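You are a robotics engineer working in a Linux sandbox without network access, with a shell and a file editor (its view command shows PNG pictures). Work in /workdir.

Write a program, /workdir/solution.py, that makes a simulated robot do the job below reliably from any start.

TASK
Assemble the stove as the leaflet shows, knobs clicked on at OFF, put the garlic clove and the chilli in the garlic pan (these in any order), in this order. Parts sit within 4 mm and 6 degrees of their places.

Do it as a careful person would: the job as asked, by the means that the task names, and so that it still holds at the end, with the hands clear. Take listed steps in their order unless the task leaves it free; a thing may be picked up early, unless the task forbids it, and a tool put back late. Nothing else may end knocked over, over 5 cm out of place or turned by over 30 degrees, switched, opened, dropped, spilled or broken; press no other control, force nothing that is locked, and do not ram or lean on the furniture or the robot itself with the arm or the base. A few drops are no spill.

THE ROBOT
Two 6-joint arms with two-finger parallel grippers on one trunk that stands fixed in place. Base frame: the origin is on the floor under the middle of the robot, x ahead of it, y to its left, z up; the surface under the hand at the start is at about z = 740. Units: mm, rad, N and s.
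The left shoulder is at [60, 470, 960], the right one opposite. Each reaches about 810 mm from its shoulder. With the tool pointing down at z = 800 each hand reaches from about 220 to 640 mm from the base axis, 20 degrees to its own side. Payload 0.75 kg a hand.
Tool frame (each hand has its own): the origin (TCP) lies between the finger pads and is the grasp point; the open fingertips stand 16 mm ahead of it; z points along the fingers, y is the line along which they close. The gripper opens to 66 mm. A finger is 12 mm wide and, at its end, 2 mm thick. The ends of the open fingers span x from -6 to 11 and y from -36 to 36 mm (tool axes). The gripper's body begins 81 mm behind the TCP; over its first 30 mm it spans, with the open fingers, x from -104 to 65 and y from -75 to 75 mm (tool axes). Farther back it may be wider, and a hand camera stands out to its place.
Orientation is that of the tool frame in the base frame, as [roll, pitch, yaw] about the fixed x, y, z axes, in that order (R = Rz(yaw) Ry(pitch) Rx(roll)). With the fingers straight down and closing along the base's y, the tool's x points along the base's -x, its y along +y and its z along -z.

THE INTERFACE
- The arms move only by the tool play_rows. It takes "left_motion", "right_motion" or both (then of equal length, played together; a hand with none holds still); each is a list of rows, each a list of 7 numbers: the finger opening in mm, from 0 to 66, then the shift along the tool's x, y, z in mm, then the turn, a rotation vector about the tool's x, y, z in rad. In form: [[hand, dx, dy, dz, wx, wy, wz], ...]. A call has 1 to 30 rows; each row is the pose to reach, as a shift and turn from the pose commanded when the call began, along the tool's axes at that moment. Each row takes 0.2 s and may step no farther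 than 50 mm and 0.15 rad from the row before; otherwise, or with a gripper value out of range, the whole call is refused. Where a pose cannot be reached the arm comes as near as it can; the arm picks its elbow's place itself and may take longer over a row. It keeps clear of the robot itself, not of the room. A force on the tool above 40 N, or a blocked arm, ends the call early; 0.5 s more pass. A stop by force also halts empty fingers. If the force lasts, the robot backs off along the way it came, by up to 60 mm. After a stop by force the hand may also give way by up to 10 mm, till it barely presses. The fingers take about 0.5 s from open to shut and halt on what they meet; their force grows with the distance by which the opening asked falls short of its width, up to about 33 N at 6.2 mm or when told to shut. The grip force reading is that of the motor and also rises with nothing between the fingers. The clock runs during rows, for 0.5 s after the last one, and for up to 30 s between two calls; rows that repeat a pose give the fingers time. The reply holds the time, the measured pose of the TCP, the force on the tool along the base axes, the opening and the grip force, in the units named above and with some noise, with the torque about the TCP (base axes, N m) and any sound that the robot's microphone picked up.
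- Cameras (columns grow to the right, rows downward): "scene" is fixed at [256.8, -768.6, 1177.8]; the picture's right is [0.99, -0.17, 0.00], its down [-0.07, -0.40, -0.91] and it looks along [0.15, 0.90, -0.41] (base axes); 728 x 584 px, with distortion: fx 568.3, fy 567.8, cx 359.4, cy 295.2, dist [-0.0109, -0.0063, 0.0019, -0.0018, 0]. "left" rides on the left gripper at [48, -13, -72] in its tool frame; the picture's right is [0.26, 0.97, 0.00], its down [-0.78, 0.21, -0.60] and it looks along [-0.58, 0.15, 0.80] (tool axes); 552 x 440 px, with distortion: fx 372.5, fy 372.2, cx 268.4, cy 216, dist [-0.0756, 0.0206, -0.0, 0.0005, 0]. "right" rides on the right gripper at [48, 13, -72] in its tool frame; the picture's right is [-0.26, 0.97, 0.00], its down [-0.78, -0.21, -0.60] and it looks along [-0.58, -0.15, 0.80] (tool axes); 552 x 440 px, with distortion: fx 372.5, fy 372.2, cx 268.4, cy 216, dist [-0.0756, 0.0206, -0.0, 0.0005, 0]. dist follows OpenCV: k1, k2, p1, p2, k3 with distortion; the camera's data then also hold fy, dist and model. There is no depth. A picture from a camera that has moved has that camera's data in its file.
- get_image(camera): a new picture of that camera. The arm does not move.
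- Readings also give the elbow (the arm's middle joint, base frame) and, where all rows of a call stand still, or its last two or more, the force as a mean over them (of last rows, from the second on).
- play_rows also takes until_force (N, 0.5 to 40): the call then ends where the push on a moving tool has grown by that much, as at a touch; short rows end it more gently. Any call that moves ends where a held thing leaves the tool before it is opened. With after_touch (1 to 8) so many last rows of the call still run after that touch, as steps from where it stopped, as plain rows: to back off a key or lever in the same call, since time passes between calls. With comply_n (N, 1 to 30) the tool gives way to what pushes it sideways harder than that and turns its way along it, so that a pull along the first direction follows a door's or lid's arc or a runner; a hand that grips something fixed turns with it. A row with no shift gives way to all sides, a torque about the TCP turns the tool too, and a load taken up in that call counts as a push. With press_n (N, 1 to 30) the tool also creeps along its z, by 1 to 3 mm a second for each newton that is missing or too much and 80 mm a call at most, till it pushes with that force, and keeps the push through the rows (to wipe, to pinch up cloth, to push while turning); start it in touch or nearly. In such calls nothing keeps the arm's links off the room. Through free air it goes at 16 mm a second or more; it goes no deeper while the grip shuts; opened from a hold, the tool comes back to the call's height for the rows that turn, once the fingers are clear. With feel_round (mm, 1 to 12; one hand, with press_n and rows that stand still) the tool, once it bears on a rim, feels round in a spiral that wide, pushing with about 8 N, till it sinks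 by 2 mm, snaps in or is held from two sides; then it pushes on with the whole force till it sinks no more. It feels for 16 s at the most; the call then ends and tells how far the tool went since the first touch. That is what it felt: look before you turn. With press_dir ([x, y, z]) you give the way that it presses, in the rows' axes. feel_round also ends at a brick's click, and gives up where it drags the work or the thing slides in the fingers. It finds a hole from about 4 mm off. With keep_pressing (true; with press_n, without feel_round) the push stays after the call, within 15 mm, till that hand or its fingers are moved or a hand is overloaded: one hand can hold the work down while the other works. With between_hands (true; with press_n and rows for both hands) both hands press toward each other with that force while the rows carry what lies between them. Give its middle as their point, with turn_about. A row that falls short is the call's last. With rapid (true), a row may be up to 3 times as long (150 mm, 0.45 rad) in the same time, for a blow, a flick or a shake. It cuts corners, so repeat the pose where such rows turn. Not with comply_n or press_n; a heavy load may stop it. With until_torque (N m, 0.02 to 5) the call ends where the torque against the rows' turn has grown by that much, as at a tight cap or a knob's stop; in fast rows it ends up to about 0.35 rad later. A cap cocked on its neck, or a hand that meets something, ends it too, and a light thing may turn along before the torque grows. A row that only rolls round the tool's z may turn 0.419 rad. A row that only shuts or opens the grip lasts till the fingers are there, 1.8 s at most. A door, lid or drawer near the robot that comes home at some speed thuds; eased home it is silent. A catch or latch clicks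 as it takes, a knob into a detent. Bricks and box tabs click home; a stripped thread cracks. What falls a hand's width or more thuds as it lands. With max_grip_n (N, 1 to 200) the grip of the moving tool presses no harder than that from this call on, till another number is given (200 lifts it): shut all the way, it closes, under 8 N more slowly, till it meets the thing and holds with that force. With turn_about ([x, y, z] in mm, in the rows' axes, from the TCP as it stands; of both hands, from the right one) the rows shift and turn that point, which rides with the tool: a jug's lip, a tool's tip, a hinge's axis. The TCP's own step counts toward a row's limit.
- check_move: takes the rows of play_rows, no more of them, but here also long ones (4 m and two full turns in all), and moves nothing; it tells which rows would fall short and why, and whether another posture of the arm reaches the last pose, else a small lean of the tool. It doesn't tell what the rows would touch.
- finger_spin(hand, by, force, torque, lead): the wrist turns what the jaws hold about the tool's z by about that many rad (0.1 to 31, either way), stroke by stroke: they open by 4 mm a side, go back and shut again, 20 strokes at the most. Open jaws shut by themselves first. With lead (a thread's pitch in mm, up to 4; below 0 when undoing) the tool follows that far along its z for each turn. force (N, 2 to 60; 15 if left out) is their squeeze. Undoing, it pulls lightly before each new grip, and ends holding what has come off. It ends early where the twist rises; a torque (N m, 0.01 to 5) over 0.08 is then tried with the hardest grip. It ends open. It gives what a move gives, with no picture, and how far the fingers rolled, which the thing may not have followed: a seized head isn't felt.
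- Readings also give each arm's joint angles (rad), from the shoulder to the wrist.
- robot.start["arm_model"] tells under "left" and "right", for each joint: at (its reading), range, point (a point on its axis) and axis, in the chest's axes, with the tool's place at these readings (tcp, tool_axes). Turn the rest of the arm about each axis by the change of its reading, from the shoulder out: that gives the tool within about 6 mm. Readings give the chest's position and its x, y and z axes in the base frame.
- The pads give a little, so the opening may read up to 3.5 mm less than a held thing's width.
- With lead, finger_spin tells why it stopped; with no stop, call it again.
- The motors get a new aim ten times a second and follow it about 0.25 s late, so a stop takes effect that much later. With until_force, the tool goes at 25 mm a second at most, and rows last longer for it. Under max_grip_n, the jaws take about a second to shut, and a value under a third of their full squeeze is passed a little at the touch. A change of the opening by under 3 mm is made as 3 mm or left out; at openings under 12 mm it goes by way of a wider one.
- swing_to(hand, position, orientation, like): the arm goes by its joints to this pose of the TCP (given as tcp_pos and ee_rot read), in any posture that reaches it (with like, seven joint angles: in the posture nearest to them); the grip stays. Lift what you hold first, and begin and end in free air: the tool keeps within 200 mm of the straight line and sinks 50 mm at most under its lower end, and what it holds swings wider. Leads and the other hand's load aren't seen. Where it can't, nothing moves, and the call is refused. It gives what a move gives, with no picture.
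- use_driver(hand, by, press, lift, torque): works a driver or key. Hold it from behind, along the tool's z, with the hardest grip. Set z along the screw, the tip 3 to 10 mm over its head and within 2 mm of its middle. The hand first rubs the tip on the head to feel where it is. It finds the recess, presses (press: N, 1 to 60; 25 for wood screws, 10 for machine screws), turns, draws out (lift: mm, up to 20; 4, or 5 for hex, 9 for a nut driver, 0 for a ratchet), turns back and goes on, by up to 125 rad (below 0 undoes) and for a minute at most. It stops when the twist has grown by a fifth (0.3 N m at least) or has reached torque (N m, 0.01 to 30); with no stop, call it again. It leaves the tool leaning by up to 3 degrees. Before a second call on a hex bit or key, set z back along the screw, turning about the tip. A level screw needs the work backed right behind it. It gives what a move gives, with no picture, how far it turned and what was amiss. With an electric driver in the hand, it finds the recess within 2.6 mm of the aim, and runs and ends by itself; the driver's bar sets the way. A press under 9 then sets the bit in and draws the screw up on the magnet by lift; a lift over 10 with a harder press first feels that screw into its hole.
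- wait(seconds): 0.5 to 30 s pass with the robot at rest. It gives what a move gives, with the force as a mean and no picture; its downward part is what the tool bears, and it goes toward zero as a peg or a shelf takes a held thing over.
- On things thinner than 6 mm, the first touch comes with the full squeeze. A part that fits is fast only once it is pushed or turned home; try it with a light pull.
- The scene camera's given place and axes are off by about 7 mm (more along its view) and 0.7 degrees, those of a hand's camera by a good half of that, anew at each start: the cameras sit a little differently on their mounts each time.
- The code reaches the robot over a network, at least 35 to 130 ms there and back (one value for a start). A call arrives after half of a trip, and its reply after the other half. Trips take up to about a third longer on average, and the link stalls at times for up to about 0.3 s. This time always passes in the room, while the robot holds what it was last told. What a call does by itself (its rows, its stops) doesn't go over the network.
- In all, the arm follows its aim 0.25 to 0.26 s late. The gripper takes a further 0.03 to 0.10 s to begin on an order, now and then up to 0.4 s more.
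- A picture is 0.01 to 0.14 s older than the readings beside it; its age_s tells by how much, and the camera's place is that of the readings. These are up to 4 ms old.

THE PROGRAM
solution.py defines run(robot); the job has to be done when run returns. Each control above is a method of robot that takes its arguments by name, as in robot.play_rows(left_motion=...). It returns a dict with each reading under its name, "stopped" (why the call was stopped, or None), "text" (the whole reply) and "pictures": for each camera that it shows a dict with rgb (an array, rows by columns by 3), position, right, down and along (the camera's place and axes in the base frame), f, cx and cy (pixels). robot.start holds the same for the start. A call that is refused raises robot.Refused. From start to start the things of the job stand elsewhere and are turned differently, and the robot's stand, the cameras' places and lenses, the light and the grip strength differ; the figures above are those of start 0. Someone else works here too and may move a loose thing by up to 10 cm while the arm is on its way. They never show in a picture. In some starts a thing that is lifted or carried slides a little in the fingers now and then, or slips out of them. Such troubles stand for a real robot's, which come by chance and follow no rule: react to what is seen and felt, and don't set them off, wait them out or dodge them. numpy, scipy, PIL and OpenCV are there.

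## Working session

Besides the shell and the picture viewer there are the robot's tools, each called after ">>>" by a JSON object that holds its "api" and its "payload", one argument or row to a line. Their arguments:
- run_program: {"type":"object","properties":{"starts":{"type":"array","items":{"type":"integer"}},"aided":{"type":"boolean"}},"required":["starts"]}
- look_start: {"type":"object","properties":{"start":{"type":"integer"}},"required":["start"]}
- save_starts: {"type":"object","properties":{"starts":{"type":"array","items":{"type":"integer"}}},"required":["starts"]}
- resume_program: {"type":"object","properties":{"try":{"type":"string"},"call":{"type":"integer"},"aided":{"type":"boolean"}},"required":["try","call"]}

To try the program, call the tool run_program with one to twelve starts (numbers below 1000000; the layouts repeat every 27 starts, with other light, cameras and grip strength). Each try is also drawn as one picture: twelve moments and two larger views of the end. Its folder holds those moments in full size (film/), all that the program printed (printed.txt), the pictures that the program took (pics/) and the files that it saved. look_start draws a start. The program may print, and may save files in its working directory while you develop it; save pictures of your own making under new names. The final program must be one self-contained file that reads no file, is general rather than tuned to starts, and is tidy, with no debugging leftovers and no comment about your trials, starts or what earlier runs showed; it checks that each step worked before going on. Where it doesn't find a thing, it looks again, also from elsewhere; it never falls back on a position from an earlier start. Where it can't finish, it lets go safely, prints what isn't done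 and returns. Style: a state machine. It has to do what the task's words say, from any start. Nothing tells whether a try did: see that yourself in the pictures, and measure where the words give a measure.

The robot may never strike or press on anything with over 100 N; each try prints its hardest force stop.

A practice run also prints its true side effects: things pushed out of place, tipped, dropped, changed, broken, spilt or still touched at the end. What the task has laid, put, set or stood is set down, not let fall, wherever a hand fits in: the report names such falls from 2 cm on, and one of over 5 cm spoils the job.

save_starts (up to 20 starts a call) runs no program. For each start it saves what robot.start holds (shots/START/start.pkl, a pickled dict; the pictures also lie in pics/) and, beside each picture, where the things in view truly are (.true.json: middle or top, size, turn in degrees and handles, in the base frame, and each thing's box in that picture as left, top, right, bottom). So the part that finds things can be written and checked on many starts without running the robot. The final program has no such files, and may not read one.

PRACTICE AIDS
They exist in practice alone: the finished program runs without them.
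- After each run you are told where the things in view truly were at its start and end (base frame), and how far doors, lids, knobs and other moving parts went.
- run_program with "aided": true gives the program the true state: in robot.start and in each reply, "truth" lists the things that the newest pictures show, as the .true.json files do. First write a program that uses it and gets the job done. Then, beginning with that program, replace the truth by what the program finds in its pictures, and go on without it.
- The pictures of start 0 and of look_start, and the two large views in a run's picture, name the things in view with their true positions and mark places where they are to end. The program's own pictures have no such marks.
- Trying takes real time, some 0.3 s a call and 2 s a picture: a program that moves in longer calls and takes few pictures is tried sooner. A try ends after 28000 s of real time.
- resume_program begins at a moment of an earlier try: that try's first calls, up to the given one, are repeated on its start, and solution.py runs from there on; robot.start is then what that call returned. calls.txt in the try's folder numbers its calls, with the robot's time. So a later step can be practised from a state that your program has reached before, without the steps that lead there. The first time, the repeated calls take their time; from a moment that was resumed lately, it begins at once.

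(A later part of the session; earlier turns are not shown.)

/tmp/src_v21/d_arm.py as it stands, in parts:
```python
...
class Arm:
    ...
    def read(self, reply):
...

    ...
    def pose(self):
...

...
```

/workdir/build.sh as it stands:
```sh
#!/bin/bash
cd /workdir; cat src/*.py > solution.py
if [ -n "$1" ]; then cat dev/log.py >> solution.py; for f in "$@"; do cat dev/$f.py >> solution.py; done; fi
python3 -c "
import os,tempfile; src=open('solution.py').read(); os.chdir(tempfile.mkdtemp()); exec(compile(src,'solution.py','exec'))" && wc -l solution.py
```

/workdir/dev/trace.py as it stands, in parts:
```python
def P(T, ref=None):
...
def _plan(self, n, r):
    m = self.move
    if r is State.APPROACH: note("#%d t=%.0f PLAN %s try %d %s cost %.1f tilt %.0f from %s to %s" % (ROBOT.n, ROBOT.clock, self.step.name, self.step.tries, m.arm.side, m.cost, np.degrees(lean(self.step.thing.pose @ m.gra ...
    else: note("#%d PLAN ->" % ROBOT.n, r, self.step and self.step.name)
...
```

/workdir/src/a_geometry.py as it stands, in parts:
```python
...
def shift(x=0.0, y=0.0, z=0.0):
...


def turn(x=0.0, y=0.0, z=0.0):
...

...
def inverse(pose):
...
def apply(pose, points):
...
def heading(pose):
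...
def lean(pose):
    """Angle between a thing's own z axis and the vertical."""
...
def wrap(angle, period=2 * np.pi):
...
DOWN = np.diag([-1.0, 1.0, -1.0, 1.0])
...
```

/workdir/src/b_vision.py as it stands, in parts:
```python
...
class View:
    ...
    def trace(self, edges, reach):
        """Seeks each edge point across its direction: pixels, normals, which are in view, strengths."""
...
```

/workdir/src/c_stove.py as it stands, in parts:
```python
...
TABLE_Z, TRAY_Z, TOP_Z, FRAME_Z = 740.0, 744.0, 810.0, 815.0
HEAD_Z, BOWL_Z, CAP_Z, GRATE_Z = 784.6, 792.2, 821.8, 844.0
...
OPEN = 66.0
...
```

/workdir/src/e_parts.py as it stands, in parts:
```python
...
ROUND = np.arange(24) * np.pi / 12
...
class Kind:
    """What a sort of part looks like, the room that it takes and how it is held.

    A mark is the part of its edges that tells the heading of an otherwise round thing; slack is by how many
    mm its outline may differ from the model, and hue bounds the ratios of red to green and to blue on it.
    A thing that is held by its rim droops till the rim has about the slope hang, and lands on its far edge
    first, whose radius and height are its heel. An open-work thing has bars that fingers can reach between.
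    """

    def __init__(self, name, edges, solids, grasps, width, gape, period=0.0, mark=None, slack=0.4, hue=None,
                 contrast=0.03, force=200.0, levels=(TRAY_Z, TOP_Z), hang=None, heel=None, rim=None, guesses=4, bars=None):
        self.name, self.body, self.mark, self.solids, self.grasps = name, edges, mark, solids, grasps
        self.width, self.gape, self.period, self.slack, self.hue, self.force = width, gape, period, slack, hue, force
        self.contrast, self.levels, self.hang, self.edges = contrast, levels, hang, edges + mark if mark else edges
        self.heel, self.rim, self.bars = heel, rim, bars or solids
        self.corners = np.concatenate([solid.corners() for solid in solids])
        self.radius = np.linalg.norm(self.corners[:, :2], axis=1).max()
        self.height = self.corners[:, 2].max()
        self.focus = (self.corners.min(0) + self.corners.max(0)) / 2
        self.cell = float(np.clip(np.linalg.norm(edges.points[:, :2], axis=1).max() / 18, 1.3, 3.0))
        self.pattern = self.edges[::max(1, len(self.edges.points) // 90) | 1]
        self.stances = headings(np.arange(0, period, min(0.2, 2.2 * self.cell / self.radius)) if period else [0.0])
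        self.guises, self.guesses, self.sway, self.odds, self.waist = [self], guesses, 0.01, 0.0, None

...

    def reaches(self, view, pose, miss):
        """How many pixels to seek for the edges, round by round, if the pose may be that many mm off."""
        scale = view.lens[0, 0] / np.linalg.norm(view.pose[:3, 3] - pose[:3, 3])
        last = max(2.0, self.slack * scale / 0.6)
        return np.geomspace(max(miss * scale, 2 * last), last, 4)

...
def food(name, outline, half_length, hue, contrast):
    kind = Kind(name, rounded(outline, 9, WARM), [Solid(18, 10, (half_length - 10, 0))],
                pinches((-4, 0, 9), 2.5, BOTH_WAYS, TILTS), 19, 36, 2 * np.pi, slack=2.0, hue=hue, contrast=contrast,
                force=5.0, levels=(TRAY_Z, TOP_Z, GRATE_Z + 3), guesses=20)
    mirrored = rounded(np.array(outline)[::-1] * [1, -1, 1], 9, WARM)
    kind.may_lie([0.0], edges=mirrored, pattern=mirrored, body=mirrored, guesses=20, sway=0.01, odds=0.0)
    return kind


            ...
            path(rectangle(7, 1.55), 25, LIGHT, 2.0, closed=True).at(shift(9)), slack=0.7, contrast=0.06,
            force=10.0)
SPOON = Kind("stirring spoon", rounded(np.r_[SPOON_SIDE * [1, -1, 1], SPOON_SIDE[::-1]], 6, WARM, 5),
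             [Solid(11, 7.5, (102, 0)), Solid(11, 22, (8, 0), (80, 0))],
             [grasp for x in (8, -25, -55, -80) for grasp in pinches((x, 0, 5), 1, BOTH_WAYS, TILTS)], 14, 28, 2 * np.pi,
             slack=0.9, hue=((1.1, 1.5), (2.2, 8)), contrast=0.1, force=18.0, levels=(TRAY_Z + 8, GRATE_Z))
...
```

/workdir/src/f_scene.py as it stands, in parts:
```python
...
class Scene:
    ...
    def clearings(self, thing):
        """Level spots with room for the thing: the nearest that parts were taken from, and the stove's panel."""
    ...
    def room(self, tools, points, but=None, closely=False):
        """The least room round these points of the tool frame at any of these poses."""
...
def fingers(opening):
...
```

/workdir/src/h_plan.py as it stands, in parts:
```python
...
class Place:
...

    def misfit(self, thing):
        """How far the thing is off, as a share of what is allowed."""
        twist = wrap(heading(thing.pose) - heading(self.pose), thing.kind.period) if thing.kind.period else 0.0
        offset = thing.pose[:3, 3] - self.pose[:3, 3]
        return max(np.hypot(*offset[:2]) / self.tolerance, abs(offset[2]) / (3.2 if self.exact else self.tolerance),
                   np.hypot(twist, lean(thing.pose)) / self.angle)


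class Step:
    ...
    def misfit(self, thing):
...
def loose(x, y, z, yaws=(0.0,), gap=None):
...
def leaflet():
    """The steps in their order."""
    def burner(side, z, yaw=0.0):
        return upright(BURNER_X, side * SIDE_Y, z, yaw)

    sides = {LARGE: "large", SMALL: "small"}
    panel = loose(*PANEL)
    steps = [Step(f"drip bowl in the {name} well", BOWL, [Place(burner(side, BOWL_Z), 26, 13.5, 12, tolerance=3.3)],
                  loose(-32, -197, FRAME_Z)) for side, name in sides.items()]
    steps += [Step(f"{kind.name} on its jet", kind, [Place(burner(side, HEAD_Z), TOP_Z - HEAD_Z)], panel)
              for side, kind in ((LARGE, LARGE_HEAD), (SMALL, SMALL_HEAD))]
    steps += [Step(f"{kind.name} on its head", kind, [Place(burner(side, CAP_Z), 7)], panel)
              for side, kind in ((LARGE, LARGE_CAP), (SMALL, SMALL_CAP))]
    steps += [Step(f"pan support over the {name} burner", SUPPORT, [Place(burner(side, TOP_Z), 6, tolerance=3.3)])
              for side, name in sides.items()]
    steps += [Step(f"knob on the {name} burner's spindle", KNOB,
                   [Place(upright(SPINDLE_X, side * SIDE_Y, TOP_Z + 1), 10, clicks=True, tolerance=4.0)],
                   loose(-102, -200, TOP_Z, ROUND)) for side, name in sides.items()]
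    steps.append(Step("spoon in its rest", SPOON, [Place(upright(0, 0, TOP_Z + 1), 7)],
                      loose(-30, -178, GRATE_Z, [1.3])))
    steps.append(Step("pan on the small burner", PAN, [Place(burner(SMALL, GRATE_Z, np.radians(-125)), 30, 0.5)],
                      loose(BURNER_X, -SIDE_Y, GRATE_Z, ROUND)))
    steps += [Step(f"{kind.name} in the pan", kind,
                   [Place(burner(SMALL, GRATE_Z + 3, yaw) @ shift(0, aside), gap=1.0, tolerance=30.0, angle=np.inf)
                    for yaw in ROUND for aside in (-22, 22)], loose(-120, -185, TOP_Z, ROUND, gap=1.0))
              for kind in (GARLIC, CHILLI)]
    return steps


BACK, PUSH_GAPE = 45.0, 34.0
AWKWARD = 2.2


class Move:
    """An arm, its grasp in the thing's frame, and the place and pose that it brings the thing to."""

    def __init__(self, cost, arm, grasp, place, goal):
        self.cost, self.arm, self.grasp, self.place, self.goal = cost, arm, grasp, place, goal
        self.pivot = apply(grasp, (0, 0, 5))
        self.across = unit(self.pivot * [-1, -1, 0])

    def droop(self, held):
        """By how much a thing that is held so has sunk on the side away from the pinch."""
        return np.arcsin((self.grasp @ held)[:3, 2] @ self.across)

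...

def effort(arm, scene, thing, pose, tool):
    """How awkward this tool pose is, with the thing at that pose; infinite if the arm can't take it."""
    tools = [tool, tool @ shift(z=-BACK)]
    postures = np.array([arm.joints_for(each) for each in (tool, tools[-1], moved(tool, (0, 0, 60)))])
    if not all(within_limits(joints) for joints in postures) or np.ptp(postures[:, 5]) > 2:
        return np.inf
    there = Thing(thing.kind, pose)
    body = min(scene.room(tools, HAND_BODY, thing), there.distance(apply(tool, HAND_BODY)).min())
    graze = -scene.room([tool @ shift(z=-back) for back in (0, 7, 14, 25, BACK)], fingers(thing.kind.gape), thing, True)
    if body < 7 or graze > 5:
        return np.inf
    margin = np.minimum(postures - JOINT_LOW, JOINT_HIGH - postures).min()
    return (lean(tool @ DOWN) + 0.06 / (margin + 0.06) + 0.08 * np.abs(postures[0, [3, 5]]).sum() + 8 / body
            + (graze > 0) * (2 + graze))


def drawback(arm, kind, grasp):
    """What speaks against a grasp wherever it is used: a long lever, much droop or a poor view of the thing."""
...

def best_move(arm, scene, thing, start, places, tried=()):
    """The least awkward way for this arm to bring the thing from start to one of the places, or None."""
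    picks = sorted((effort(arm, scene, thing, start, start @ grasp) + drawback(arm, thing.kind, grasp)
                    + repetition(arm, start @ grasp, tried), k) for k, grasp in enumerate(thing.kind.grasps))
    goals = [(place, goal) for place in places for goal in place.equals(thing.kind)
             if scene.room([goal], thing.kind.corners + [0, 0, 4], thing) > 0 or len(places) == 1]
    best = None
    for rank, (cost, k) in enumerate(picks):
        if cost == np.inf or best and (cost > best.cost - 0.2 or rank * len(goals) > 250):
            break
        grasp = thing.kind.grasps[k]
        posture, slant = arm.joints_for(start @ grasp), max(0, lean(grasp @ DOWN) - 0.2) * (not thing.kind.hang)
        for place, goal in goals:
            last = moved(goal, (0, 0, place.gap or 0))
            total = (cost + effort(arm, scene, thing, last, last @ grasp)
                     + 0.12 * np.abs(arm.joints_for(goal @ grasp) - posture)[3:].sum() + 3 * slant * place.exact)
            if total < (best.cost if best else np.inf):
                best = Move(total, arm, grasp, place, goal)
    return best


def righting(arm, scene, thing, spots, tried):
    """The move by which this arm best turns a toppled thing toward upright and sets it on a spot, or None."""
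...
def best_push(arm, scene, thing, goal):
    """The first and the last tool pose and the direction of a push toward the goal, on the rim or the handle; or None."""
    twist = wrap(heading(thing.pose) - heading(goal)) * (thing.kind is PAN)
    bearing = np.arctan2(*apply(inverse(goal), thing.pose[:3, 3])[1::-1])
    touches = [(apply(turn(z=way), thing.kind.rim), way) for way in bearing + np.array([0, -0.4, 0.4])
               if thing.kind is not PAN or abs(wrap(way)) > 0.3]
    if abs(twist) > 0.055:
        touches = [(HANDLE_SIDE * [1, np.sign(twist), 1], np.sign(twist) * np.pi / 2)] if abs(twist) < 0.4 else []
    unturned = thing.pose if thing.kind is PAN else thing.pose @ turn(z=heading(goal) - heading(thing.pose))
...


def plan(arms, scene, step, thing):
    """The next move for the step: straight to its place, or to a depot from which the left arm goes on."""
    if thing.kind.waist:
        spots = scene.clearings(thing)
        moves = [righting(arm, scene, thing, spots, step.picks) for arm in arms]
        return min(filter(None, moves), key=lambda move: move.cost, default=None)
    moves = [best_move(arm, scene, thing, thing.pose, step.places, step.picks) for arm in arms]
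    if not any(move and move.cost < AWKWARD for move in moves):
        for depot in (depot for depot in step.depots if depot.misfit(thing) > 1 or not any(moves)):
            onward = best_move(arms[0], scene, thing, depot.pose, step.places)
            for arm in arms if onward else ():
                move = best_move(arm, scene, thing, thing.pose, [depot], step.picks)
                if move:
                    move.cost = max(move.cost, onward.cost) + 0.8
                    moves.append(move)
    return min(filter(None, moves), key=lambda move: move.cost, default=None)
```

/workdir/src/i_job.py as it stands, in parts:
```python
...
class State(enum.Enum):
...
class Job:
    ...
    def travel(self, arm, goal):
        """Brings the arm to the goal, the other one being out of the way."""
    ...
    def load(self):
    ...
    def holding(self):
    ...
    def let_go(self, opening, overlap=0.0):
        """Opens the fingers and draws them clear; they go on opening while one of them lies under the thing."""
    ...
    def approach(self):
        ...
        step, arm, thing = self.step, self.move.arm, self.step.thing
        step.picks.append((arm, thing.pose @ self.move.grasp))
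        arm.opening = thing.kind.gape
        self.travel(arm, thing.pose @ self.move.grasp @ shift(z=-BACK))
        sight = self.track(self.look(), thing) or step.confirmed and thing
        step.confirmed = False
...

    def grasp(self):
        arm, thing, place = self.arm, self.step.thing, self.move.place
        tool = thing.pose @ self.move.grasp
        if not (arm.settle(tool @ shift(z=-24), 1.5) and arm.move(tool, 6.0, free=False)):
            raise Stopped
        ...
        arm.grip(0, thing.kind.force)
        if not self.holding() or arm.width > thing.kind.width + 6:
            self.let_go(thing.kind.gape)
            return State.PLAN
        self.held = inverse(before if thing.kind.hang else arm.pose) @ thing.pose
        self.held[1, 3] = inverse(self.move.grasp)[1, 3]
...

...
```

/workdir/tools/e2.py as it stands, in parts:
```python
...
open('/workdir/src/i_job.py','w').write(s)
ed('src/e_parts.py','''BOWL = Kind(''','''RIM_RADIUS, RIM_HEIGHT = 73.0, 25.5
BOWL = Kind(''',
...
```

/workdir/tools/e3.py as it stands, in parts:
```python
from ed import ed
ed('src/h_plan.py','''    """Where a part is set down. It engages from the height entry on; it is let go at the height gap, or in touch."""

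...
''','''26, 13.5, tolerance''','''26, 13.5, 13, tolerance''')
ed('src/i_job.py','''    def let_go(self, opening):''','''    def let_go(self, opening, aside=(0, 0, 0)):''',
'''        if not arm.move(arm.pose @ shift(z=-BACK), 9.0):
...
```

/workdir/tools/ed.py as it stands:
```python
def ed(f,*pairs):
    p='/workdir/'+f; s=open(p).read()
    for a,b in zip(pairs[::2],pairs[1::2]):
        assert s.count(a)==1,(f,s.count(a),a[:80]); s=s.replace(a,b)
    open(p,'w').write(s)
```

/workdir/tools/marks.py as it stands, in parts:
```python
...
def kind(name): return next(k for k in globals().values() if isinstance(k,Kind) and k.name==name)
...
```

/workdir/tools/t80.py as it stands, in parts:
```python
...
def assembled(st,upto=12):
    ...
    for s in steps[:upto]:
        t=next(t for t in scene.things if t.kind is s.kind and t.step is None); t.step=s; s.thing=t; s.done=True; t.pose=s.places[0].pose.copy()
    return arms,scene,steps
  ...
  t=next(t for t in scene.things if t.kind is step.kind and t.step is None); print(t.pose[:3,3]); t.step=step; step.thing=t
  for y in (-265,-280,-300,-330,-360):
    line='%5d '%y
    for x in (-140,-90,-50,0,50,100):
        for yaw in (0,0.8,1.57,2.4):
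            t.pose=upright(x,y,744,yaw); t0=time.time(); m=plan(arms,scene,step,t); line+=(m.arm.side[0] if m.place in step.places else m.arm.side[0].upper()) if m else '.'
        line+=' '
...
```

```bash
cd /workdir/tools; python - <<'E'
from ed import ed
ed('src/h_plan.py',
'''AWKWARD = 2.2


class Move:
    """An arm, its grasp in the thing's frame, and the place and pose that it brings the thing to."""

    def __init__(self, cost, arm, grasp, place, goal):
        self.cost, self.arm, self.grasp, self.place, self.goal = cost, arm, grasp, place, goal
''','''AWKWARD = 2.2
TWISTS = (0.0, 0.45, -0.45, 0.9, -0.9, 1.25, -1.25)


class Move:
    """An arm, its grasp in the thing's frame, and the place and pose that it brings the thing to.

    Fingers that come at the thing askew turn it by the twist as they close.
    """

    def __init__(self, cost, arm, grasp, place, goal, twist=0.0):
        self.cost, self.arm, self.grasp, self.place, self.goal = cost, arm, grasp, place, goal
        self.twist, self.pick = twist, turn(z=twist) @ grasp
''',
'''def effort(arm, scene, thing, pose, tool):
''','''def effort(arm, scene, thing, pose, tool, twist=0.0):
''',
'''    graze = -scene.room([tool @ shift(z=-back) for back in (0, 7, 14, 25, BACK)], fingers(thing.kind.gape), thing, True)
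''','''    way_in = [tool @ shift(z=-back) for back in (0, 7, 14, 25, BACK)]
    graze = -scene.room(way_in, fingers(thing.kind.opening(twist)), thing, True)
''',
'''def best_move(arm, scene, thing, start, places, tried=()):
    """The least awkward way for this arm to bring the thing from start to one of the places, or None."""
    picks = sorted((effort(arm, scene, thing, start, start @ grasp) + drawback(arm, thing.kind, grasp)
''','''def best_move(arm, scene, thing, start, places, tried=(), twist=0.0):
    """The least awkward way for this arm to bring the thing from start to one of the places, or None."""
    start = start @ turn(z=twist)
    picks = sorted((effort(arm, scene, thing, start, start @ grasp, twist) + drawback(arm, thing.kind, grasp)
''',
'''                best = Move(total, arm, grasp, place, goal)
    return best


def righting''','''                best = Move(total, arm, grasp, place, goal, twist)
    return best


def righting''',
'''    moves = [best_move(arm, scene, thing, thing.pose, step.places, step.picks) for arm in arms]
    if not any(move and move.cost < AWKWARD for move in moves):
        for depot in (depot for depot in step.depots if depot.misfit(thing) > 1 or not any(moves)):
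            onward = best_move(arms[0], scene, thing, depot.pose, step.places)
            for arm in arms if onward else ():
                move = best_move(arm, scene, thing, thing.pose, [depot], step.picks)
                if move:
                    move.cost = max(move.cost, onward.cost) + 0.8
                    moves.append(move)
    return min(filter(None, moves), key=lambda move: move.cost, default=None)
''','''    for twist in TWISTS if thing.kind.light else TWISTS[:1]:
        best = cheapest(best_move(arm, scene, thing, thing.pose, step.places, step.picks, twist) for arm in arms)
        depots = [depot for depot in step.depots if not best or best.cost > AWKWARD and depot.misfit(thing) > 1]
        for depot in depots:
            move = cheapest(best_move(arm, scene, thing, thing.pose, [depot], step.picks, twist) for arm in arms)
            onward = move and best_move(arms[0], scene, thing, depot.pose, step.places)
            if onward:
                move.cost = max(move.cost, onward.cost) + 0.8
                best = cheapest([best, move])
        if best:
            return best
    return None
''',
'''        moves = [righting(arm, scene, thing, spots, step.picks) for arm in arms]
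        return min(filter(None, moves), key=lambda move: move.cost, default=None)
''','''        return cheapest(righting(arm, scene, thing, spots, step.picks) for arm in arms)
''',
'''def plan(arms, scene, step, thing):''','''def cheapest(moves):
    return min(filter(None, moves), key=lambda move: move.cost, default=None)


def plan(arms, scene, step, thing):''')
ed('src/e_parts.py',
'''    first, whose radius and height are its heel. An open-work thing has bars that fingers can reach between.
''','''    first, whose radius and height are its heel. An open-work thing has bars that fingers can reach between,
    and a light one lines up with fingers that close on it askew.
''',
'''                 contrast=0.03, force=200.0, levels=(TRAY_Z, TOP_Z), hang=None, heel=None, rim=None, guesses=4, bars=None):
''','''                 contrast=0.03, force=200.0, levels=(TRAY_Z, TOP_Z), hang=None, heel=None, rim=None, guesses=4,
                 bars=None, light=False):
''',
'''        self.heel, self.rim, self.bars = heel, rim, bars or solids
''','''        self.heel, self.rim, self.bars, self.light = heel, rim, bars or solids, light
''',
'''    def reaches(self, view, pose, miss):''','''    def opening(self, twist):
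        """How wide the fingers are opened that come at the thing askew by this angle."""
        return min(OPEN, self.gape + self.radius * np.sin(abs(twist)))

    def reaches(self, view, pose, miss):''',
'''levels=(TRAY_Z, TOP_Z, GRATE_Z + 3), guesses=20)''','''levels=(TRAY_Z, TOP_Z, GRATE_Z + 3), guesses=20, light=True)''',
'''            force=10.0)
SPOON''','''            force=10.0, light=True)
SPOON''')
ed('src/i_job.py',
'''        step.picks.append((arm, thing.pose @ self.move.grasp))
        arm.opening = thing.kind.gape
        self.travel(arm, thing.pose @ self.move.grasp @ shift(z=-BACK))
''','''        step.picks.append((arm, thing.pose @ self.move.pick))
        arm.opening = thing.kind.opening(self.move.twist)
        self.travel(arm, thing.pose @ self.move.pick @ shift(z=-BACK))
''',
'''        tool = thing.pose @ self.move.grasp
        if not (arm.settle''','''        tool, gape = thing.pose @ self.move.pick, arm.opening
        if not (arm.settle''',
'''        if not self.holding() or arm.width > thing.kind.width + 6:
            self.let_go(thing.kind.gape)
            return State.PLAN
''','''        thing.pose = thing.pose @ turn(z=self.move.twist)
        if not self.holding() or arm.width > thing.kind.width + 6:
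            self.let_go(gape)
            return State.PLAN
''')
ed('dev/trace.py','''"#%d t=%.0f PLAN %s try %d %s cost %.1f tilt %.0f from %s to %s" % (ROBOT.n, ROBOT.clock, self.step.name, self.step.tries, m.arm.side, m.cost, np.degrees(lean(self.step.thing.pose @ m.grasp @ DOWN)), P(self.step.thing.pose), P(m.goal)))''','''"#%d t=%.0f PLAN %s try %d %s cost %.1f tilt %.0f from %s to %s" % (ROBOT.n, ROBOT.clock, self.step.name, self.step.tries, m.arm.side, m.cost, np.degrees(lean(self.step.thing.pose @ m.grasp @ DOWN)), P(self.step.thing.pose), P(m.goal)), "TWIST %.1f" % m.twist if m.twist else "")''')
E
sed -i "s/line+=(m.arm.side\[0\] if m.place in step.places else m.arm.side\[0\].upper()) if m else '.'/line+=(str(int(abs(m.twist)\/0.4)) if m.twist else m.arm.side[0] if m.place in step.places else m.arm.side[0].upper()) if m else '.'/; s/for y in (-265,-280,-300,-330,-360)/for y in (-265,-290,-330)/" t80.py
time (OMP_NUM_THREADS=1 timeout 560 python t80.py 11 13 > /tmp/a.txt &  OMP_NUM_THREADS=1 timeout 560 python t80.py 11 9 > /tmp/b.txt; wait); cat /tmp/a.txt /tmp/b.txt
```

```text
[ 170.14 -465.1   744.  ]
 -265 .... .... .... .... 31R2 2R12 
 -290 ...2 .... .... 221R 21R1 1RR2 
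 -330 12R1 .... 13.. 11RR RRRR RRR1 
[ -86.82 -526.6   744.  ]
 -265 llll 1llR 1llR 2Rl1 21R2 2RR2 
 -290 llll lllR 1llR 1RRR 1RR1 1RR2 
 -330 llll llll RRll RRRR RRRR RRR1 
real	6m40.174s
user	7m59.242s
sys	0m0.125s
```

```bash
cd /workdir/tools; python - <<'E'
from ed import ed
ed('src/h_plan.py',
'''    """The next move for the step: straight to its place, or to a depot from which the left arm goes on."""
    if thing.kind.waist:
        spots = scene.clearings(thing)
        return cheapest(righting(arm, scene, thing, spots, step.picks) for arm in arms)
    for twist in TWISTS if thing.kind.light else TWISTS[:1]:
        best = cheapest(best_move(arm, scene, thing, thing.pose, step.places, step.picks, twist) for arm in arms)
        depots = [depot for depot in step.depots if not best or best.cost > AWKWARD and depot.misfit(thing) > 1]
        for depot in depots:
            move = cheapest(best_move(arm, scene, thing, thing.pose, [depot], step.picks, twist) for arm in arms)
            onward = move and best_move(arms[0], scene, thing, depot.pose, step.places)
            if onward:
                move.cost = max(move.cost, onward.cost) + 0.8
                best = cheapest([best, move])
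        if best:
''','''    """The next move for the step, or None: straight to its place, to a depot from which the left arm goes on, or,
    for a light thing that is hemmed in, to a clearing."""
    def move_to(places):
        return cheapest(best_move(arm, scene, thing, thing.pose, places, step.picks, twist) for arm in arms)

    spots = scene.clearings(thing)
    if thing.kind.waist:
        return cheapest(righting(arm, scene, thing, spots, step.picks) for arm in arms)
    for twist in TWISTS if thing.kind.light else TWISTS[:1]:
        best = move_to(step.places)
        for depot in [depot for depot in step.depots if not best or best.cost > AWKWARD and depot.misfit(thing) > 1]:
            move = move_to([depot])
            onward = move and best_move(arms[0], scene, thing, depot.pose, step.places)
            if onward:
                move.cost = max(move.cost, onward.cost) + 0.8
                best = cheapest([best, move])
        if not best and thing.kind.light:
            best = move_to([place for spot in spots for place in loose(*spot, ROUND, 1.0) if place.misfit(thing) > 1])
        if best:
''')
E
python - <<'E'
import re
s=open('/workdir/tools/t80.py').read()
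s=s.replace("t.step=s; s.thing=t;","t.step=s; s.thing=t; scene.vacated+=[t.pose[:3,3].copy()]*bool(abs(t.pose[2,3]-744)<1);")
s=s.replace("for x in (-140,-90,-50,0,50,100)","for x in (-140,-90,-50,0)")
open('/workdir/tools/t80.py','w').write(s)
E
time (OMP_NUM_THREADS=1 timeout 560 python t80.py 11 13 > /tmp/a.txt &  OMP_NUM_THREADS=1 timeout 560 python t80.py 18 12 > /tmp/b.txt; wait); cat /tmp/a.txt /tmp/b.txt
```

```text
[ 170.14 -465.1   744.  ]
 -265 .2R2 .... .... 32R1 
 -290 32R1 .... ..2R 21RR 
 -330 12RR 32RR 12RR R1RR 
[  31.85 -491.02  744.  ]
 -265 .2.. .... .... 22RR 
 -290 3211 .... ..2R 11Rr 
 -330 22rR 31RR R1RR r1rr 
real	4m36.729s
user	8m8.886s
sys	0m0.167s
```

```bash
cd /workdir; cp -r src /tmp/src_v25; ./build.sh
```

```text
1941 solution.py
```

>>> {"api": "run_program", "payload": {
  "starts": [100,101]
}}

```text
start 100: the program ran to its end; ended at 1507 s after 800 calls; force stops 0; side effects: none; picture: runs/025_start100/film.png
truly, at the start (base frame, mm): table stove body middle [432.0, 283.0, 780.0], turned -89.0 degrees; drip bowl middle [628.0, -93.0, 757.0], turned -94.0 degrees; large burner head middle [335.0, -29.0, 766.0], turned -94.0 degrees; large burner cap middle [426.0, -198.0, 749.0], turned -94.0 degrees; pan support middle [597.0, 675.0, 761.0], turned -95.0 degrees; drip bowl middle [457.0, -82.0, 757.0], turned -94.0 degrees; small burner head middle [661.0, -216.0, 766.0], turned -94.0 degrees; small burner cap middle [330.0, -109.0, 749.0], turned -94.0 degrees; pan support middle [390.0, 692.0, 761.0], turned -95.0 degrees; stirring spoon middle [567.0, -273.0, 757.0], turned -94.0 degrees; garlic pan middle [709.0, 250.0, 770.0], turned -94.0 degrees; stove knob middle [325.0, -184.0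, 756.0], turned -69.0 degrees; stove knob middle [321.0, -249.0, 756.0], turned -134.0 degrees; garlic clove middle [496.0, -205.0, 753.0], turned -24.0 degrees; pan top [713.0, 314.0, 744.0], turned -94.0 degrees; chilli middle [582.0, -209.0, 752.0], turned 1.0 degrees
truly, at the end (base frame, mm): table stove body middle [432.0, 283.0, 780.0], turned -89.0 degrees; drip bowl middle [473.0, 155.0, 805.0], turned -66.0 degrees; large burner head middle [464.0, 414.0, 807.0], turned -32.0 degrees; large burner cap middle [465.0, 414.0, 827.0], turned -169.0 degrees; pan support middle [470.0, 154.0, 827.0], turned -179.0 degrees; drip bowl middle [463.0, 412.0, 805.0], turned -38.0 degrees; small burner head middle [471.0, 154.0, 807.0], turned -29.0 degrees; small burner cap middle [471.0, 153.0, 827.0], turned -69.0 degrees; pan support middle [464.0, 413.0, 827.0], turned -89.0 degrees; stirring spoon middle [433.0, 282.0, 816.0], turned -88.0 degrees; garlic pan middle [436.0, 103.0, 874.0], turned -124.0 degrees; stove knob middle [325.0, 411.0, 823.0], turned -89.0 degrees; stove knob middle [331.0, 151.0, 823.0], turned -89.0 degrees; garlic clove middle [483.0, 173.0, 857.0], turned -22.0 degrees; pan top [472.0, 156.0, 848.0], turned -124.0 degrees; chilli middle [458.0, 138.0, 856.0], turned -41.0 degrees
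All done.

start 101: the program ran to its end; ended at 1155 s after 614 calls; force stops 1, the hardest at 52 N; side effects: none; picture: runs/025_start101/film.png
truly, at the start (base frame, mm): table stove body middle [404.0, 174.0, 780.0], turned -91.0 degrees; drip bowl middle [577.0, -190.0, 757.0], turned -92.0 degrees; large burner head middle [281.0, -137.0, 766.0], turned -92.0 degrees; large burner cap middle [379.0, -302.0, 749.0], turned -92.0 degrees; pan support middle [559.0, 580.0, 761.0], turned -90.0 degrees; drip bowl middle [405.0, -186.0, 757.0], turned -92.0 degrees; small burner head middle [614.0, -311.0, 766.0], turned -92.0 degrees; small burner cap middle [279.0, -217.0, 749.0], turned -92.0 degrees; pan support middle [351.0, 580.0, 761.0], turned -90.0 degrees; stirring spoon middle [523.0, -372.0, 757.0], turned -92.0 degrees; garlic pan middle [663.0, 113.0, 770.0], turned -93.0 degrees; stove knob middle [277.0, -292.0, 756.0], turned -67.0 degrees; stove knob middle [275.0, -357.0, 756.0], turned -132.0 degrees; garlic clove middle [449.0, -307.0, 753.0], turned -22.0 degrees; pan top [666.0, 177.0, 744.0], turned -93.0 degrees; chilli middle [535.0, -308.0, 752.0], turned 3.0 degrees
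truly, at the end (base frame, mm): table stove body middle [404.0, 174.0, 780.0], turned -91.0 degrees; drip bowl middle [436.0, 46.0, 805.0], turned -62.0 degrees; large burner cap middle [442.0, 304.0, 827.0], turned -18.0 degrees; pan support middle [441.0, 304.0, 827.0], turned -91.0 degrees; drip bowl middle [442.0, 301.0, 805.0], turned -48.0 degrees; small burner head middle [436.0, 43.0, 807.0], turned -46.0 degrees; small burner cap middle [436.0, 43.0, 827.0], turned 148.0 degrees; pan support middle [435.0, 44.0, 827.0], turned 179.0 degrees; stirring spoon middle [404.0, 175.0, 816.0], turned -91.0 degrees; garlic pan middle [397.0, -6.0, 874.0], turned -127.0 degrees; stove knob middle [303.0, 307.0, 823.0], turned -91.0 degrees; stove knob middle [297.0, 47.0, 823.0], turned -92.0 degrees; garlic clove middle [413.0, 42.0, 857.0], turned -82.0 degrees; pan top [436.0, 46.0, 848.0], turned -127.0 degrees; chilli middle [448.0, 62.0, 856.0], turned -30.0 degrees; dishcloth middle [364.0, -603.0, 753.0], its own corners [[505.0, -570.0, 741.0], [444.0, -715.0, 741.0], [248.0, -598.0, 741.0], [300.0, -442.0, 741.0]], 41% lying open
All done.
```

```bash
cd /workdir; ls runs/025_start101; cat runs/025_start101/printed.txt; grep -n -i "stop\|left the tool" runs/025_start101/calls.txt | head; head -5 runs/025_start101/calls.txt | cut -c1-200
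```

```text
calls.txt
film
film.png
pics
printed.txt
solution.py
All done.
1 1.3 s swing_to
2 2.0 s swing_to
3 3.2 s play_rows
4 4.8 s play_rows
5 4.9 s get_image
```

View /workdir/runs/025_start101/film.png

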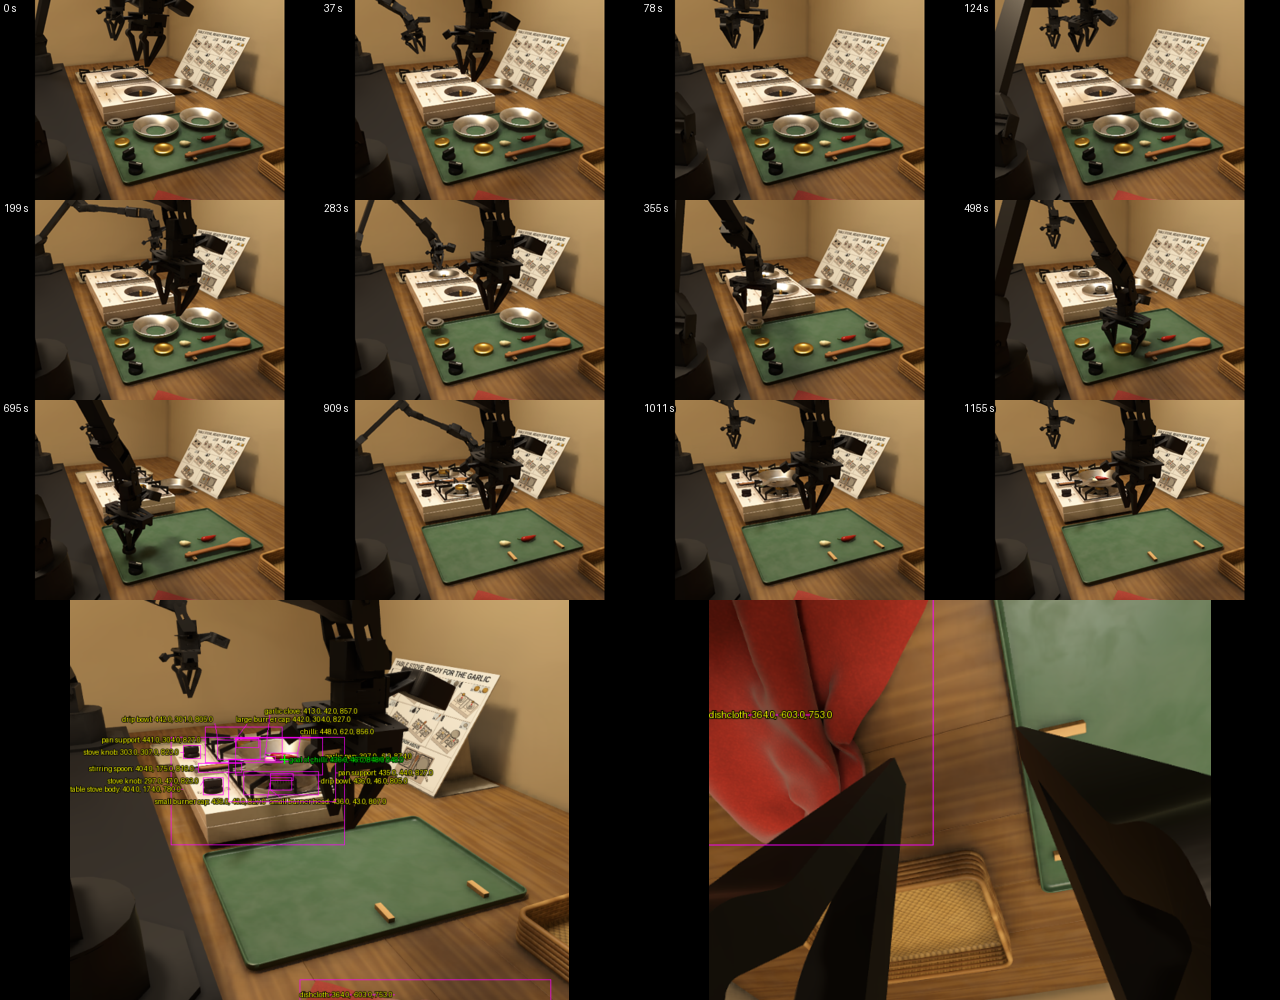

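```bash
cd /workdir; python - <<'E'
import json,glob
for f in glob.glob('/workdir/shots/0/pics/*scene*.true.json'):
    d=json.load(open(f)); 
    for t in d if isinstance(d,list) else d.get('things',d):
        if 'pan' in t['name'] or 'goal' in t['name']: print(t)
E
```

```text
{'name': 'pan support', 'centre': [605.0, 669.0, 761.0], 'size': [182.0, 182.0, 34.0], 'yaw': -93.0, 'tilt': 0, 'foot_top_z': [744.0, 778.0], 'box': [361, 200, 439, 231]}
{'name': 'pan support', 'centre': [397.0, 679.0, 761.0], 'size': [182.0, 182.0, 34.0], 'yaw': -93.0, 'tilt': 0, 'foot_top_z': [744.0, 778.0], 'box': [286, 202, 354, 217]}
{'name': 'garlic pan', 'centre': [717.0, 193.0, 770.0], 'size': [302.0, 174.0, 60.0], 'yaw': -91.0, 'tilt': 0, 'foot_top_z': [740.0, 800.0], 'handles': [[716.0, 107.0, 786.0]], 'box': [456, 248, 551, 296]}
{'name': 'pan', 'top': [717.0, 257.0, 744.0], 'size': [96.0, 96.0], 'yaw': -91.0}
```

View /workdir/start0/pics/000_scene.png

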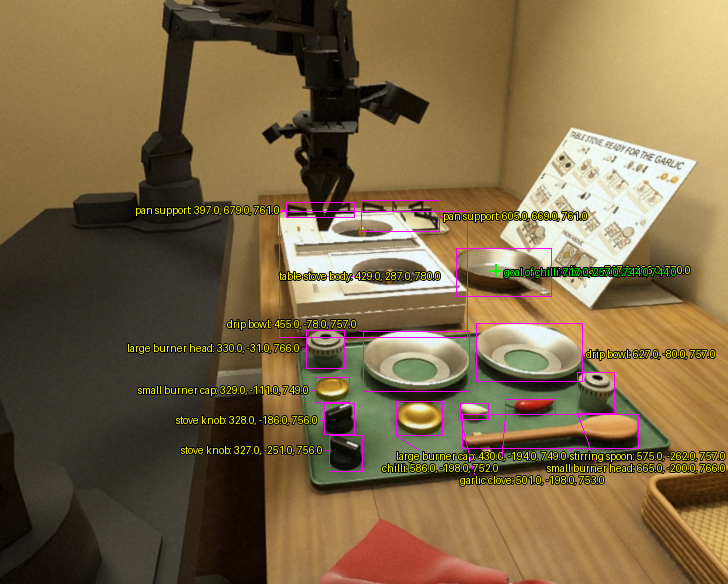

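```bash
cd /workdir/tools; python - <<'E'
from ed import ed
ed('src/h_plan.py',
'''        """How far the thing is off, as a share of what is allowed."""
        twist = wrap(heading(thing.pose) - heading(self.pose), thing.kind.period) if thing.kind.period else 0.0
        offset = thing.pose[:3, 3] - self.pose[:3, 3]
        return max(np.hypot(*offset[:2]) / self.tolerance, abs(offset[2]) / (3.2 if self.exact else self.tolerance),
                   np.hypot(twist, lean(thing.pose)) / self.angle)
''','''        """How far the thing's foot, or the middle of its length, is off, as a share of what is allowed."""
        twist = wrap(heading(thing.pose) - heading(self.pose), thing.kind.period) if thing.kind.period else 0.0
        offsets = apply(thing.pose - self.pose, [(0, 0, 0), (thing.kind.focus[0], 0, 0)])
        return max(np.hypot(*offsets.T[:2]).max() / self.tolerance, np.hypot(twist, lean(thing.pose)) / self.angle,
                   abs(offsets[0, 2]) / (3.2 if self.exact else self.tolerance))
''',
'''    def misfit(self, thing):
        return min(place.misfit(thing) for place in self.places)
''','''    def misfit(self, thing):
        """Under 1 if the thing sits right; each push that it has had uses up a little of the margin for error."""
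        return min(place.misfit(thing) for place in self.places) / min(1 + 0.06 * self.nudges, 1.25)
''',
'''gap=1.0, tolerance=30.0, angle=np.inf)
                    for yaw in ROUND for aside in (-22, 22)]''','''gap=1.0, tolerance=22.0, angle=np.inf)
                    for yaw in ROUND for aside in (-20, 20)]''',
'''    bearing = np.arctan2(*apply(inverse(goal), thing.pose[:3, 3])[1::-1])
''','''    offset = apply(inverse(goal), thing.pose[:3, 3])[:2]
    bearing = np.arctan2(offset[1], offset[0])
''',
'''    if abs(twist) > 0.055:
''','''    if abs(twist) * thing.kind.focus[0] > np.hypot(*offset):
''')
E
cd ..; ./build.sh trace
```

```text
2061 solution.py
```

>>> {"api": "run_program", "payload": {
  "starts": [101,102,103,104],
  "aided": true
}}

```text
start 101: the program ran to its end; ended at 1477 s after 767 calls; force stops 0; side effects: none; picture: runs/026_start101/film.png
truly, at the start (base frame, mm): table stove body middle [404.0, 174.0, 780.0], turned -91.0 degrees; drip bowl middle [577.0, -190.0, 757.0], turned -92.0 degrees; large burner head middle [281.0, -137.0, 766.0], turned -92.0 degrees; large burner cap middle [379.0, -302.0, 749.0], turned -92.0 degrees; pan support middle [559.0, 580.0, 761.0], turned -90.0 degrees; drip bowl middle [405.0, -186.0, 757.0], turned -92.0 degrees; small burner head middle [614.0, -311.0, 766.0], turned -92.0 degrees; small burner cap middle [279.0, -217.0, 749.0], turned -92.0 degrees; pan support middle [351.0, 580.0, 761.0], turned -90.0 degrees; stirring spoon middle [523.0, -372.0, 757.0], turned -92.0 degrees; garlic pan middle [663.0, 113.0, 770.0], turned -93.0 degrees; stove knob middle [277.0, -292.0, 756.0], turned -67.0 degrees; stove knob middle [275.0, -357.0, 756.0], turned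 -132.0 degrees; garlic clove middle [449.0, -307.0, 753.0], turned -22.0 degrees; pan top [666.0, 177.0, 744.0], turned -93.0 degrees; chilli middle [535.0, -308.0, 752.0], turned 3.0 degrees
truly, at the end (base frame, mm): table stove body middle [404.0, 174.0, 780.0], turned -91.0 degrees; drip bowl middle [437.0, 46.0, 805.0], turned -61.0 degrees; large burner cap middle [442.0, 303.0, 827.0], turned -17.0 degrees; pan support middle [443.0, 303.0, 827.0], turned -91.0 degrees; drip bowl middle [441.0, 301.0, 805.0], turned -48.0 degrees; small burner head middle [436.0, 43.0, 807.0], turned -78.0 degrees; small burner cap middle [437.0, 44.0, 827.0], turned 148.0 degrees; pan support middle [436.0, 43.0, 827.0], turned 179.0 degrees; stirring spoon middle [403.0, 175.0, 816.0], turned -91.0 degrees; garlic pan middle [401.0, -8.0, 874.0], turned -126.0 degrees; stove knob middle [303.0, 307.0, 823.0], turned -91.0 degrees; stove knob middle [297.0, 47.0, 823.0], turned -91.0 degrees; garlic clove middle [417.0, 42.0, 857.0], turned -82.0 degrees; pan top [438.0, 44.0, 848.0], turned -126.0 degrees; chilli middle [451.0, 58.0, 856.0], turned -41.0 degrees; dishcloth middle [364.0, -603.0, 753.0], its own corners [[505.0, -570.0, 741.0], [444.0, -715.0, 741.0], [248.0, -598.0, 741.0], [300.0, -442.0, 741.0]], 41% lying open
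All done.

start 102: the program ran to its end; ended at 1448 s after 768 calls; force stops 0; side effects: none; picture: runs/026_start102/film.png
truly, at the start (base frame, mm): table stove body middle [407.0, 200.0, 780.0], turned -92.0 degrees; drip bowl middle [630.0, -194.0, 757.0], turned -93.0 degrees; large burner head middle [336.0, -131.0, 766.0], turned -93.0 degrees; large burner cap middle [428.0, -299.0, 749.0], turned -93.0 degrees; pan support middle [597.0, 580.0, 761.0], turned -92.0 degrees; drip bowl middle [458.0, -184.0, 757.0], turned -93.0 degrees; small burner head middle [663.0, -316.0, 766.0], turned -93.0 degrees; small burner cap middle [331.0, -211.0, 749.0], turned -93.0 degrees; pan support middle [389.0, 586.0, 761.0], turned -92.0 degrees; stirring spoon middle [569.0, -374.0, 757.0], turned -93.0 degrees; garlic pan middle [702.0, 163.0, 770.0], turned -95.0 degrees; stove knob middle [327.0, -286.0, 756.0], turned -68.0 degrees; stove knob middle [323.0, -351.0, 756.0], turned -133.0 degrees; garlic clove middle [498.0, -306.0, 753.0], turned -23.0 degrees; pan top [708.0, 227.0, 744.0], turned -95.0 degrees; chilli middle [584.0, -310.0, 752.0], turned 2.0 degrees
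truly, at the end (base frame, mm): table stove body middle [407.0, 200.0, 780.0], turned -92.0 degrees; drip bowl middle [447.0, 327.0, 805.0], turned -14.0 degrees; large burner head middle [448.0, 328.0, 807.0], turned -34.0 degrees; large burner cap middle [448.0, 328.0, 827.0], turned -19.0 degrees; pan support middle [439.0, 67.0, 827.0], turned 178.0 degrees; drip bowl middle [438.0, 71.0, 805.0], turned -122.0 degrees; small burner head middle [438.0, 69.0, 807.0], turned -32.0 degrees; small burner cap middle [438.0, 68.0, 827.0], turned -63.0 degrees; pan support middle [448.0, 328.0, 827.0], turned -92.0 degrees; stirring spoon middle [408.0, 200.0, 816.0], turned -92.0 degrees; garlic pan middle [398.0, 16.0, 874.0], turned -128.0 degrees; stove knob middle [308.0, 334.0, 823.0], turned -92.0 degrees; stove knob middle [298.0, 74.0, 823.0], turned -93.0 degrees; garlic clove middle [440.0, 89.0, 857.0], turned 5.0 degrees; pan top [437.0, 67.0, 848.0], turned -128.0 degrees; chilli middle [424.0, 54.0, 856.0], turned -46.0 degrees
All done.

start 103: the program ran to its end; ended at 1251 s after 657 calls; force stops 0; side effects: none; picture: runs/026_start103/film.png
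truly, at the start (base frame, mm): table stove body middle [411.0, 298.0, 780.0], turned -87.0 degrees; drip bowl middle [630.0, -75.0, 757.0], turned -90.0 degrees; large burner head middle [333.0, -30.0, 766.0], turned -90.0 degrees; large burner cap middle [435.0, -192.0, 749.0], turned -90.0 degrees; pan support middle [609.0, 680.0, 761.0], turned -90.0 degrees; drip bowl middle [458.0, -75.0, 757.0], turned -90.0 degrees; small burner head middle [670.0, -195.0, 766.0], turned -90.0 degrees; small burner cap middle [333.0, -110.0, 749.0], turned -90.0 degrees; pan support middle [401.0, 680.0, 761.0], turned -90.0 degrees; stirring spoon middle [581.0, -258.0, 757.0], turned -90.0 degrees; garlic pan middle [710.0, 226.0, 770.0], turned -90.0 degrees; stove knob middle [333.0, -185.0, 756.0], turned -65.0 degrees; stove knob middle [333.0, -250.0, 756.0], turned -130.0 degrees; garlic clove middle [506.0, -195.0, 753.0], turned -20.0 degrees; pan top [710.0, 290.0, 744.0], turned -90.0 degrees; chilli middle [591.0, -194.0, 752.0], turned 5.0 degrees
truly, at the end (base frame, mm): table stove body middle [411.0, 298.0, 780.0], turned -87.0 degrees; drip bowl middle [454.0, 172.0, 805.0], turned -74.0 degrees; large burner head middle [439.0, 429.0, 807.0], turned -34.0 degrees; large burner cap middle [439.0, 429.0, 827.0], turned -165.0 degrees; pan support middle [453.0, 170.0, 827.0], turned -177.0 degrees; drip bowl middle [439.0, 427.0, 805.0], turned -47.0 degrees; small burner head middle [454.0, 170.0, 807.0], turned -27.0 degrees; small burner cap middle [454.0, 170.0, 827.0], turned -60.0 degrees; pan support middle [439.0, 430.0, 827.0], turned -87.0 degrees; stirring spoon middle [412.0, 298.0, 816.0], turned -86.0 degrees; garlic pan middle [420.0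, 116.0, 874.0], turned -121.0 degrees; stove knob middle [299.0, 421.0, 823.0], turned -87.0 degrees; stove knob middle [315.0, 162.0, 823.0], turned -86.0 degrees; garlic clove middle [467.0, 187.0, 856.0], turned -28.0 degrees; pan top [453.0, 171.0, 848.0], turned -121.0 degrees; chilli middle [452.0, 151.0, 856.0], turned -11.0 degrees
All done.

start 104: the program ran to its end; ended at 1345 s after 647 calls; force stops 0; side effects: none; picture: runs/026_start104/film.png
truly, at the start (base frame, mm): table stove body middle [437.0, 345.0, 780.0], turned -86.0 degrees; drip bowl middle [631.0, -35.0, 757.0], turned -92.0 degrees; large burner head middle [335.0, 20.0, 766.0], turned -92.0 degrees; large burner cap middle [432.0, -146.0, 749.0], turned -92.0 degrees; pan support middle [609.0, 730.0, 761.0], turned -90.0 degrees; drip bowl middle [459.0, -29.0, 757.0], turned -92.0 degrees; small burner head middle [667.0, -156.0, 766.0], turned -92.0 degrees; small burner cap middle [333.0, -60.0, 749.0], turned -92.0 degrees; pan support middle [401.0, 730.0, 761.0], turned -90.0 degrees; stirring spoon middle [575.0, -216.0, 757.0], turned -92.0 degrees; garlic pan middle [707.0, 249.0, 770.0], turned 89.0 degrees; stove knob middle [330.0, -135.0, 756.0], turned -67.0 degrees; stove knob middle [328.0, -200.0, 756.0], turned -132.0 degrees; garlic clove middle [502.0, -151.0, 753.0], turned -22.0 degrees; pan top [706.0, 185.0, 744.0], turned 89.0 degrees; chilli middle [588.0, -152.0, 752.0], turned 3.0 degrees
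truly, at the end (base frame, mm): table stove body middle [437.0, 345.0, 780.0], turned -86.0 degrees; drip bowl middle [481.0, 220.0, 805.0], turned -31.0 degrees; large burner head middle [462.0, 477.0, 807.0], turned -31.0 degrees; large burner cap middle [462.0, 478.0, 827.0], turned -77.0 degrees; pan support middle [482.0, 217.0, 827.0], turned -176.0 degrees; drip bowl middle [462.0, 475.0, 805.0], turned -58.0 degrees; small burner head middle [482.0, 218.0, 807.0], turned -46.0 degrees; small burner cap middle [483.0, 217.0, 827.0], turned -48.0 degrees; pan support middle [462.0, 477.0, 827.0], turned -86.0 degrees; stirring spoon middle [438.0, 345.0, 816.0], turned -85.0 degrees; garlic pan middle [449.0, 163.0, 874.0], turned -121.0 degrees; stove knob middle [343.0, 207.0, 823.0], turned -85.0 degrees; stove knob middle [323.0, 466.0, 823.0], turned -85.0 degrees; garlic clove middle [472.0, 236.0, 857.0], turned 37.0 degrees; pan top [482.0, 218.0, 848.0], turned -121.0 degrees; chilli middle [496.0, 216.0, 855.0], turned 79.0 degrees
All done.
```

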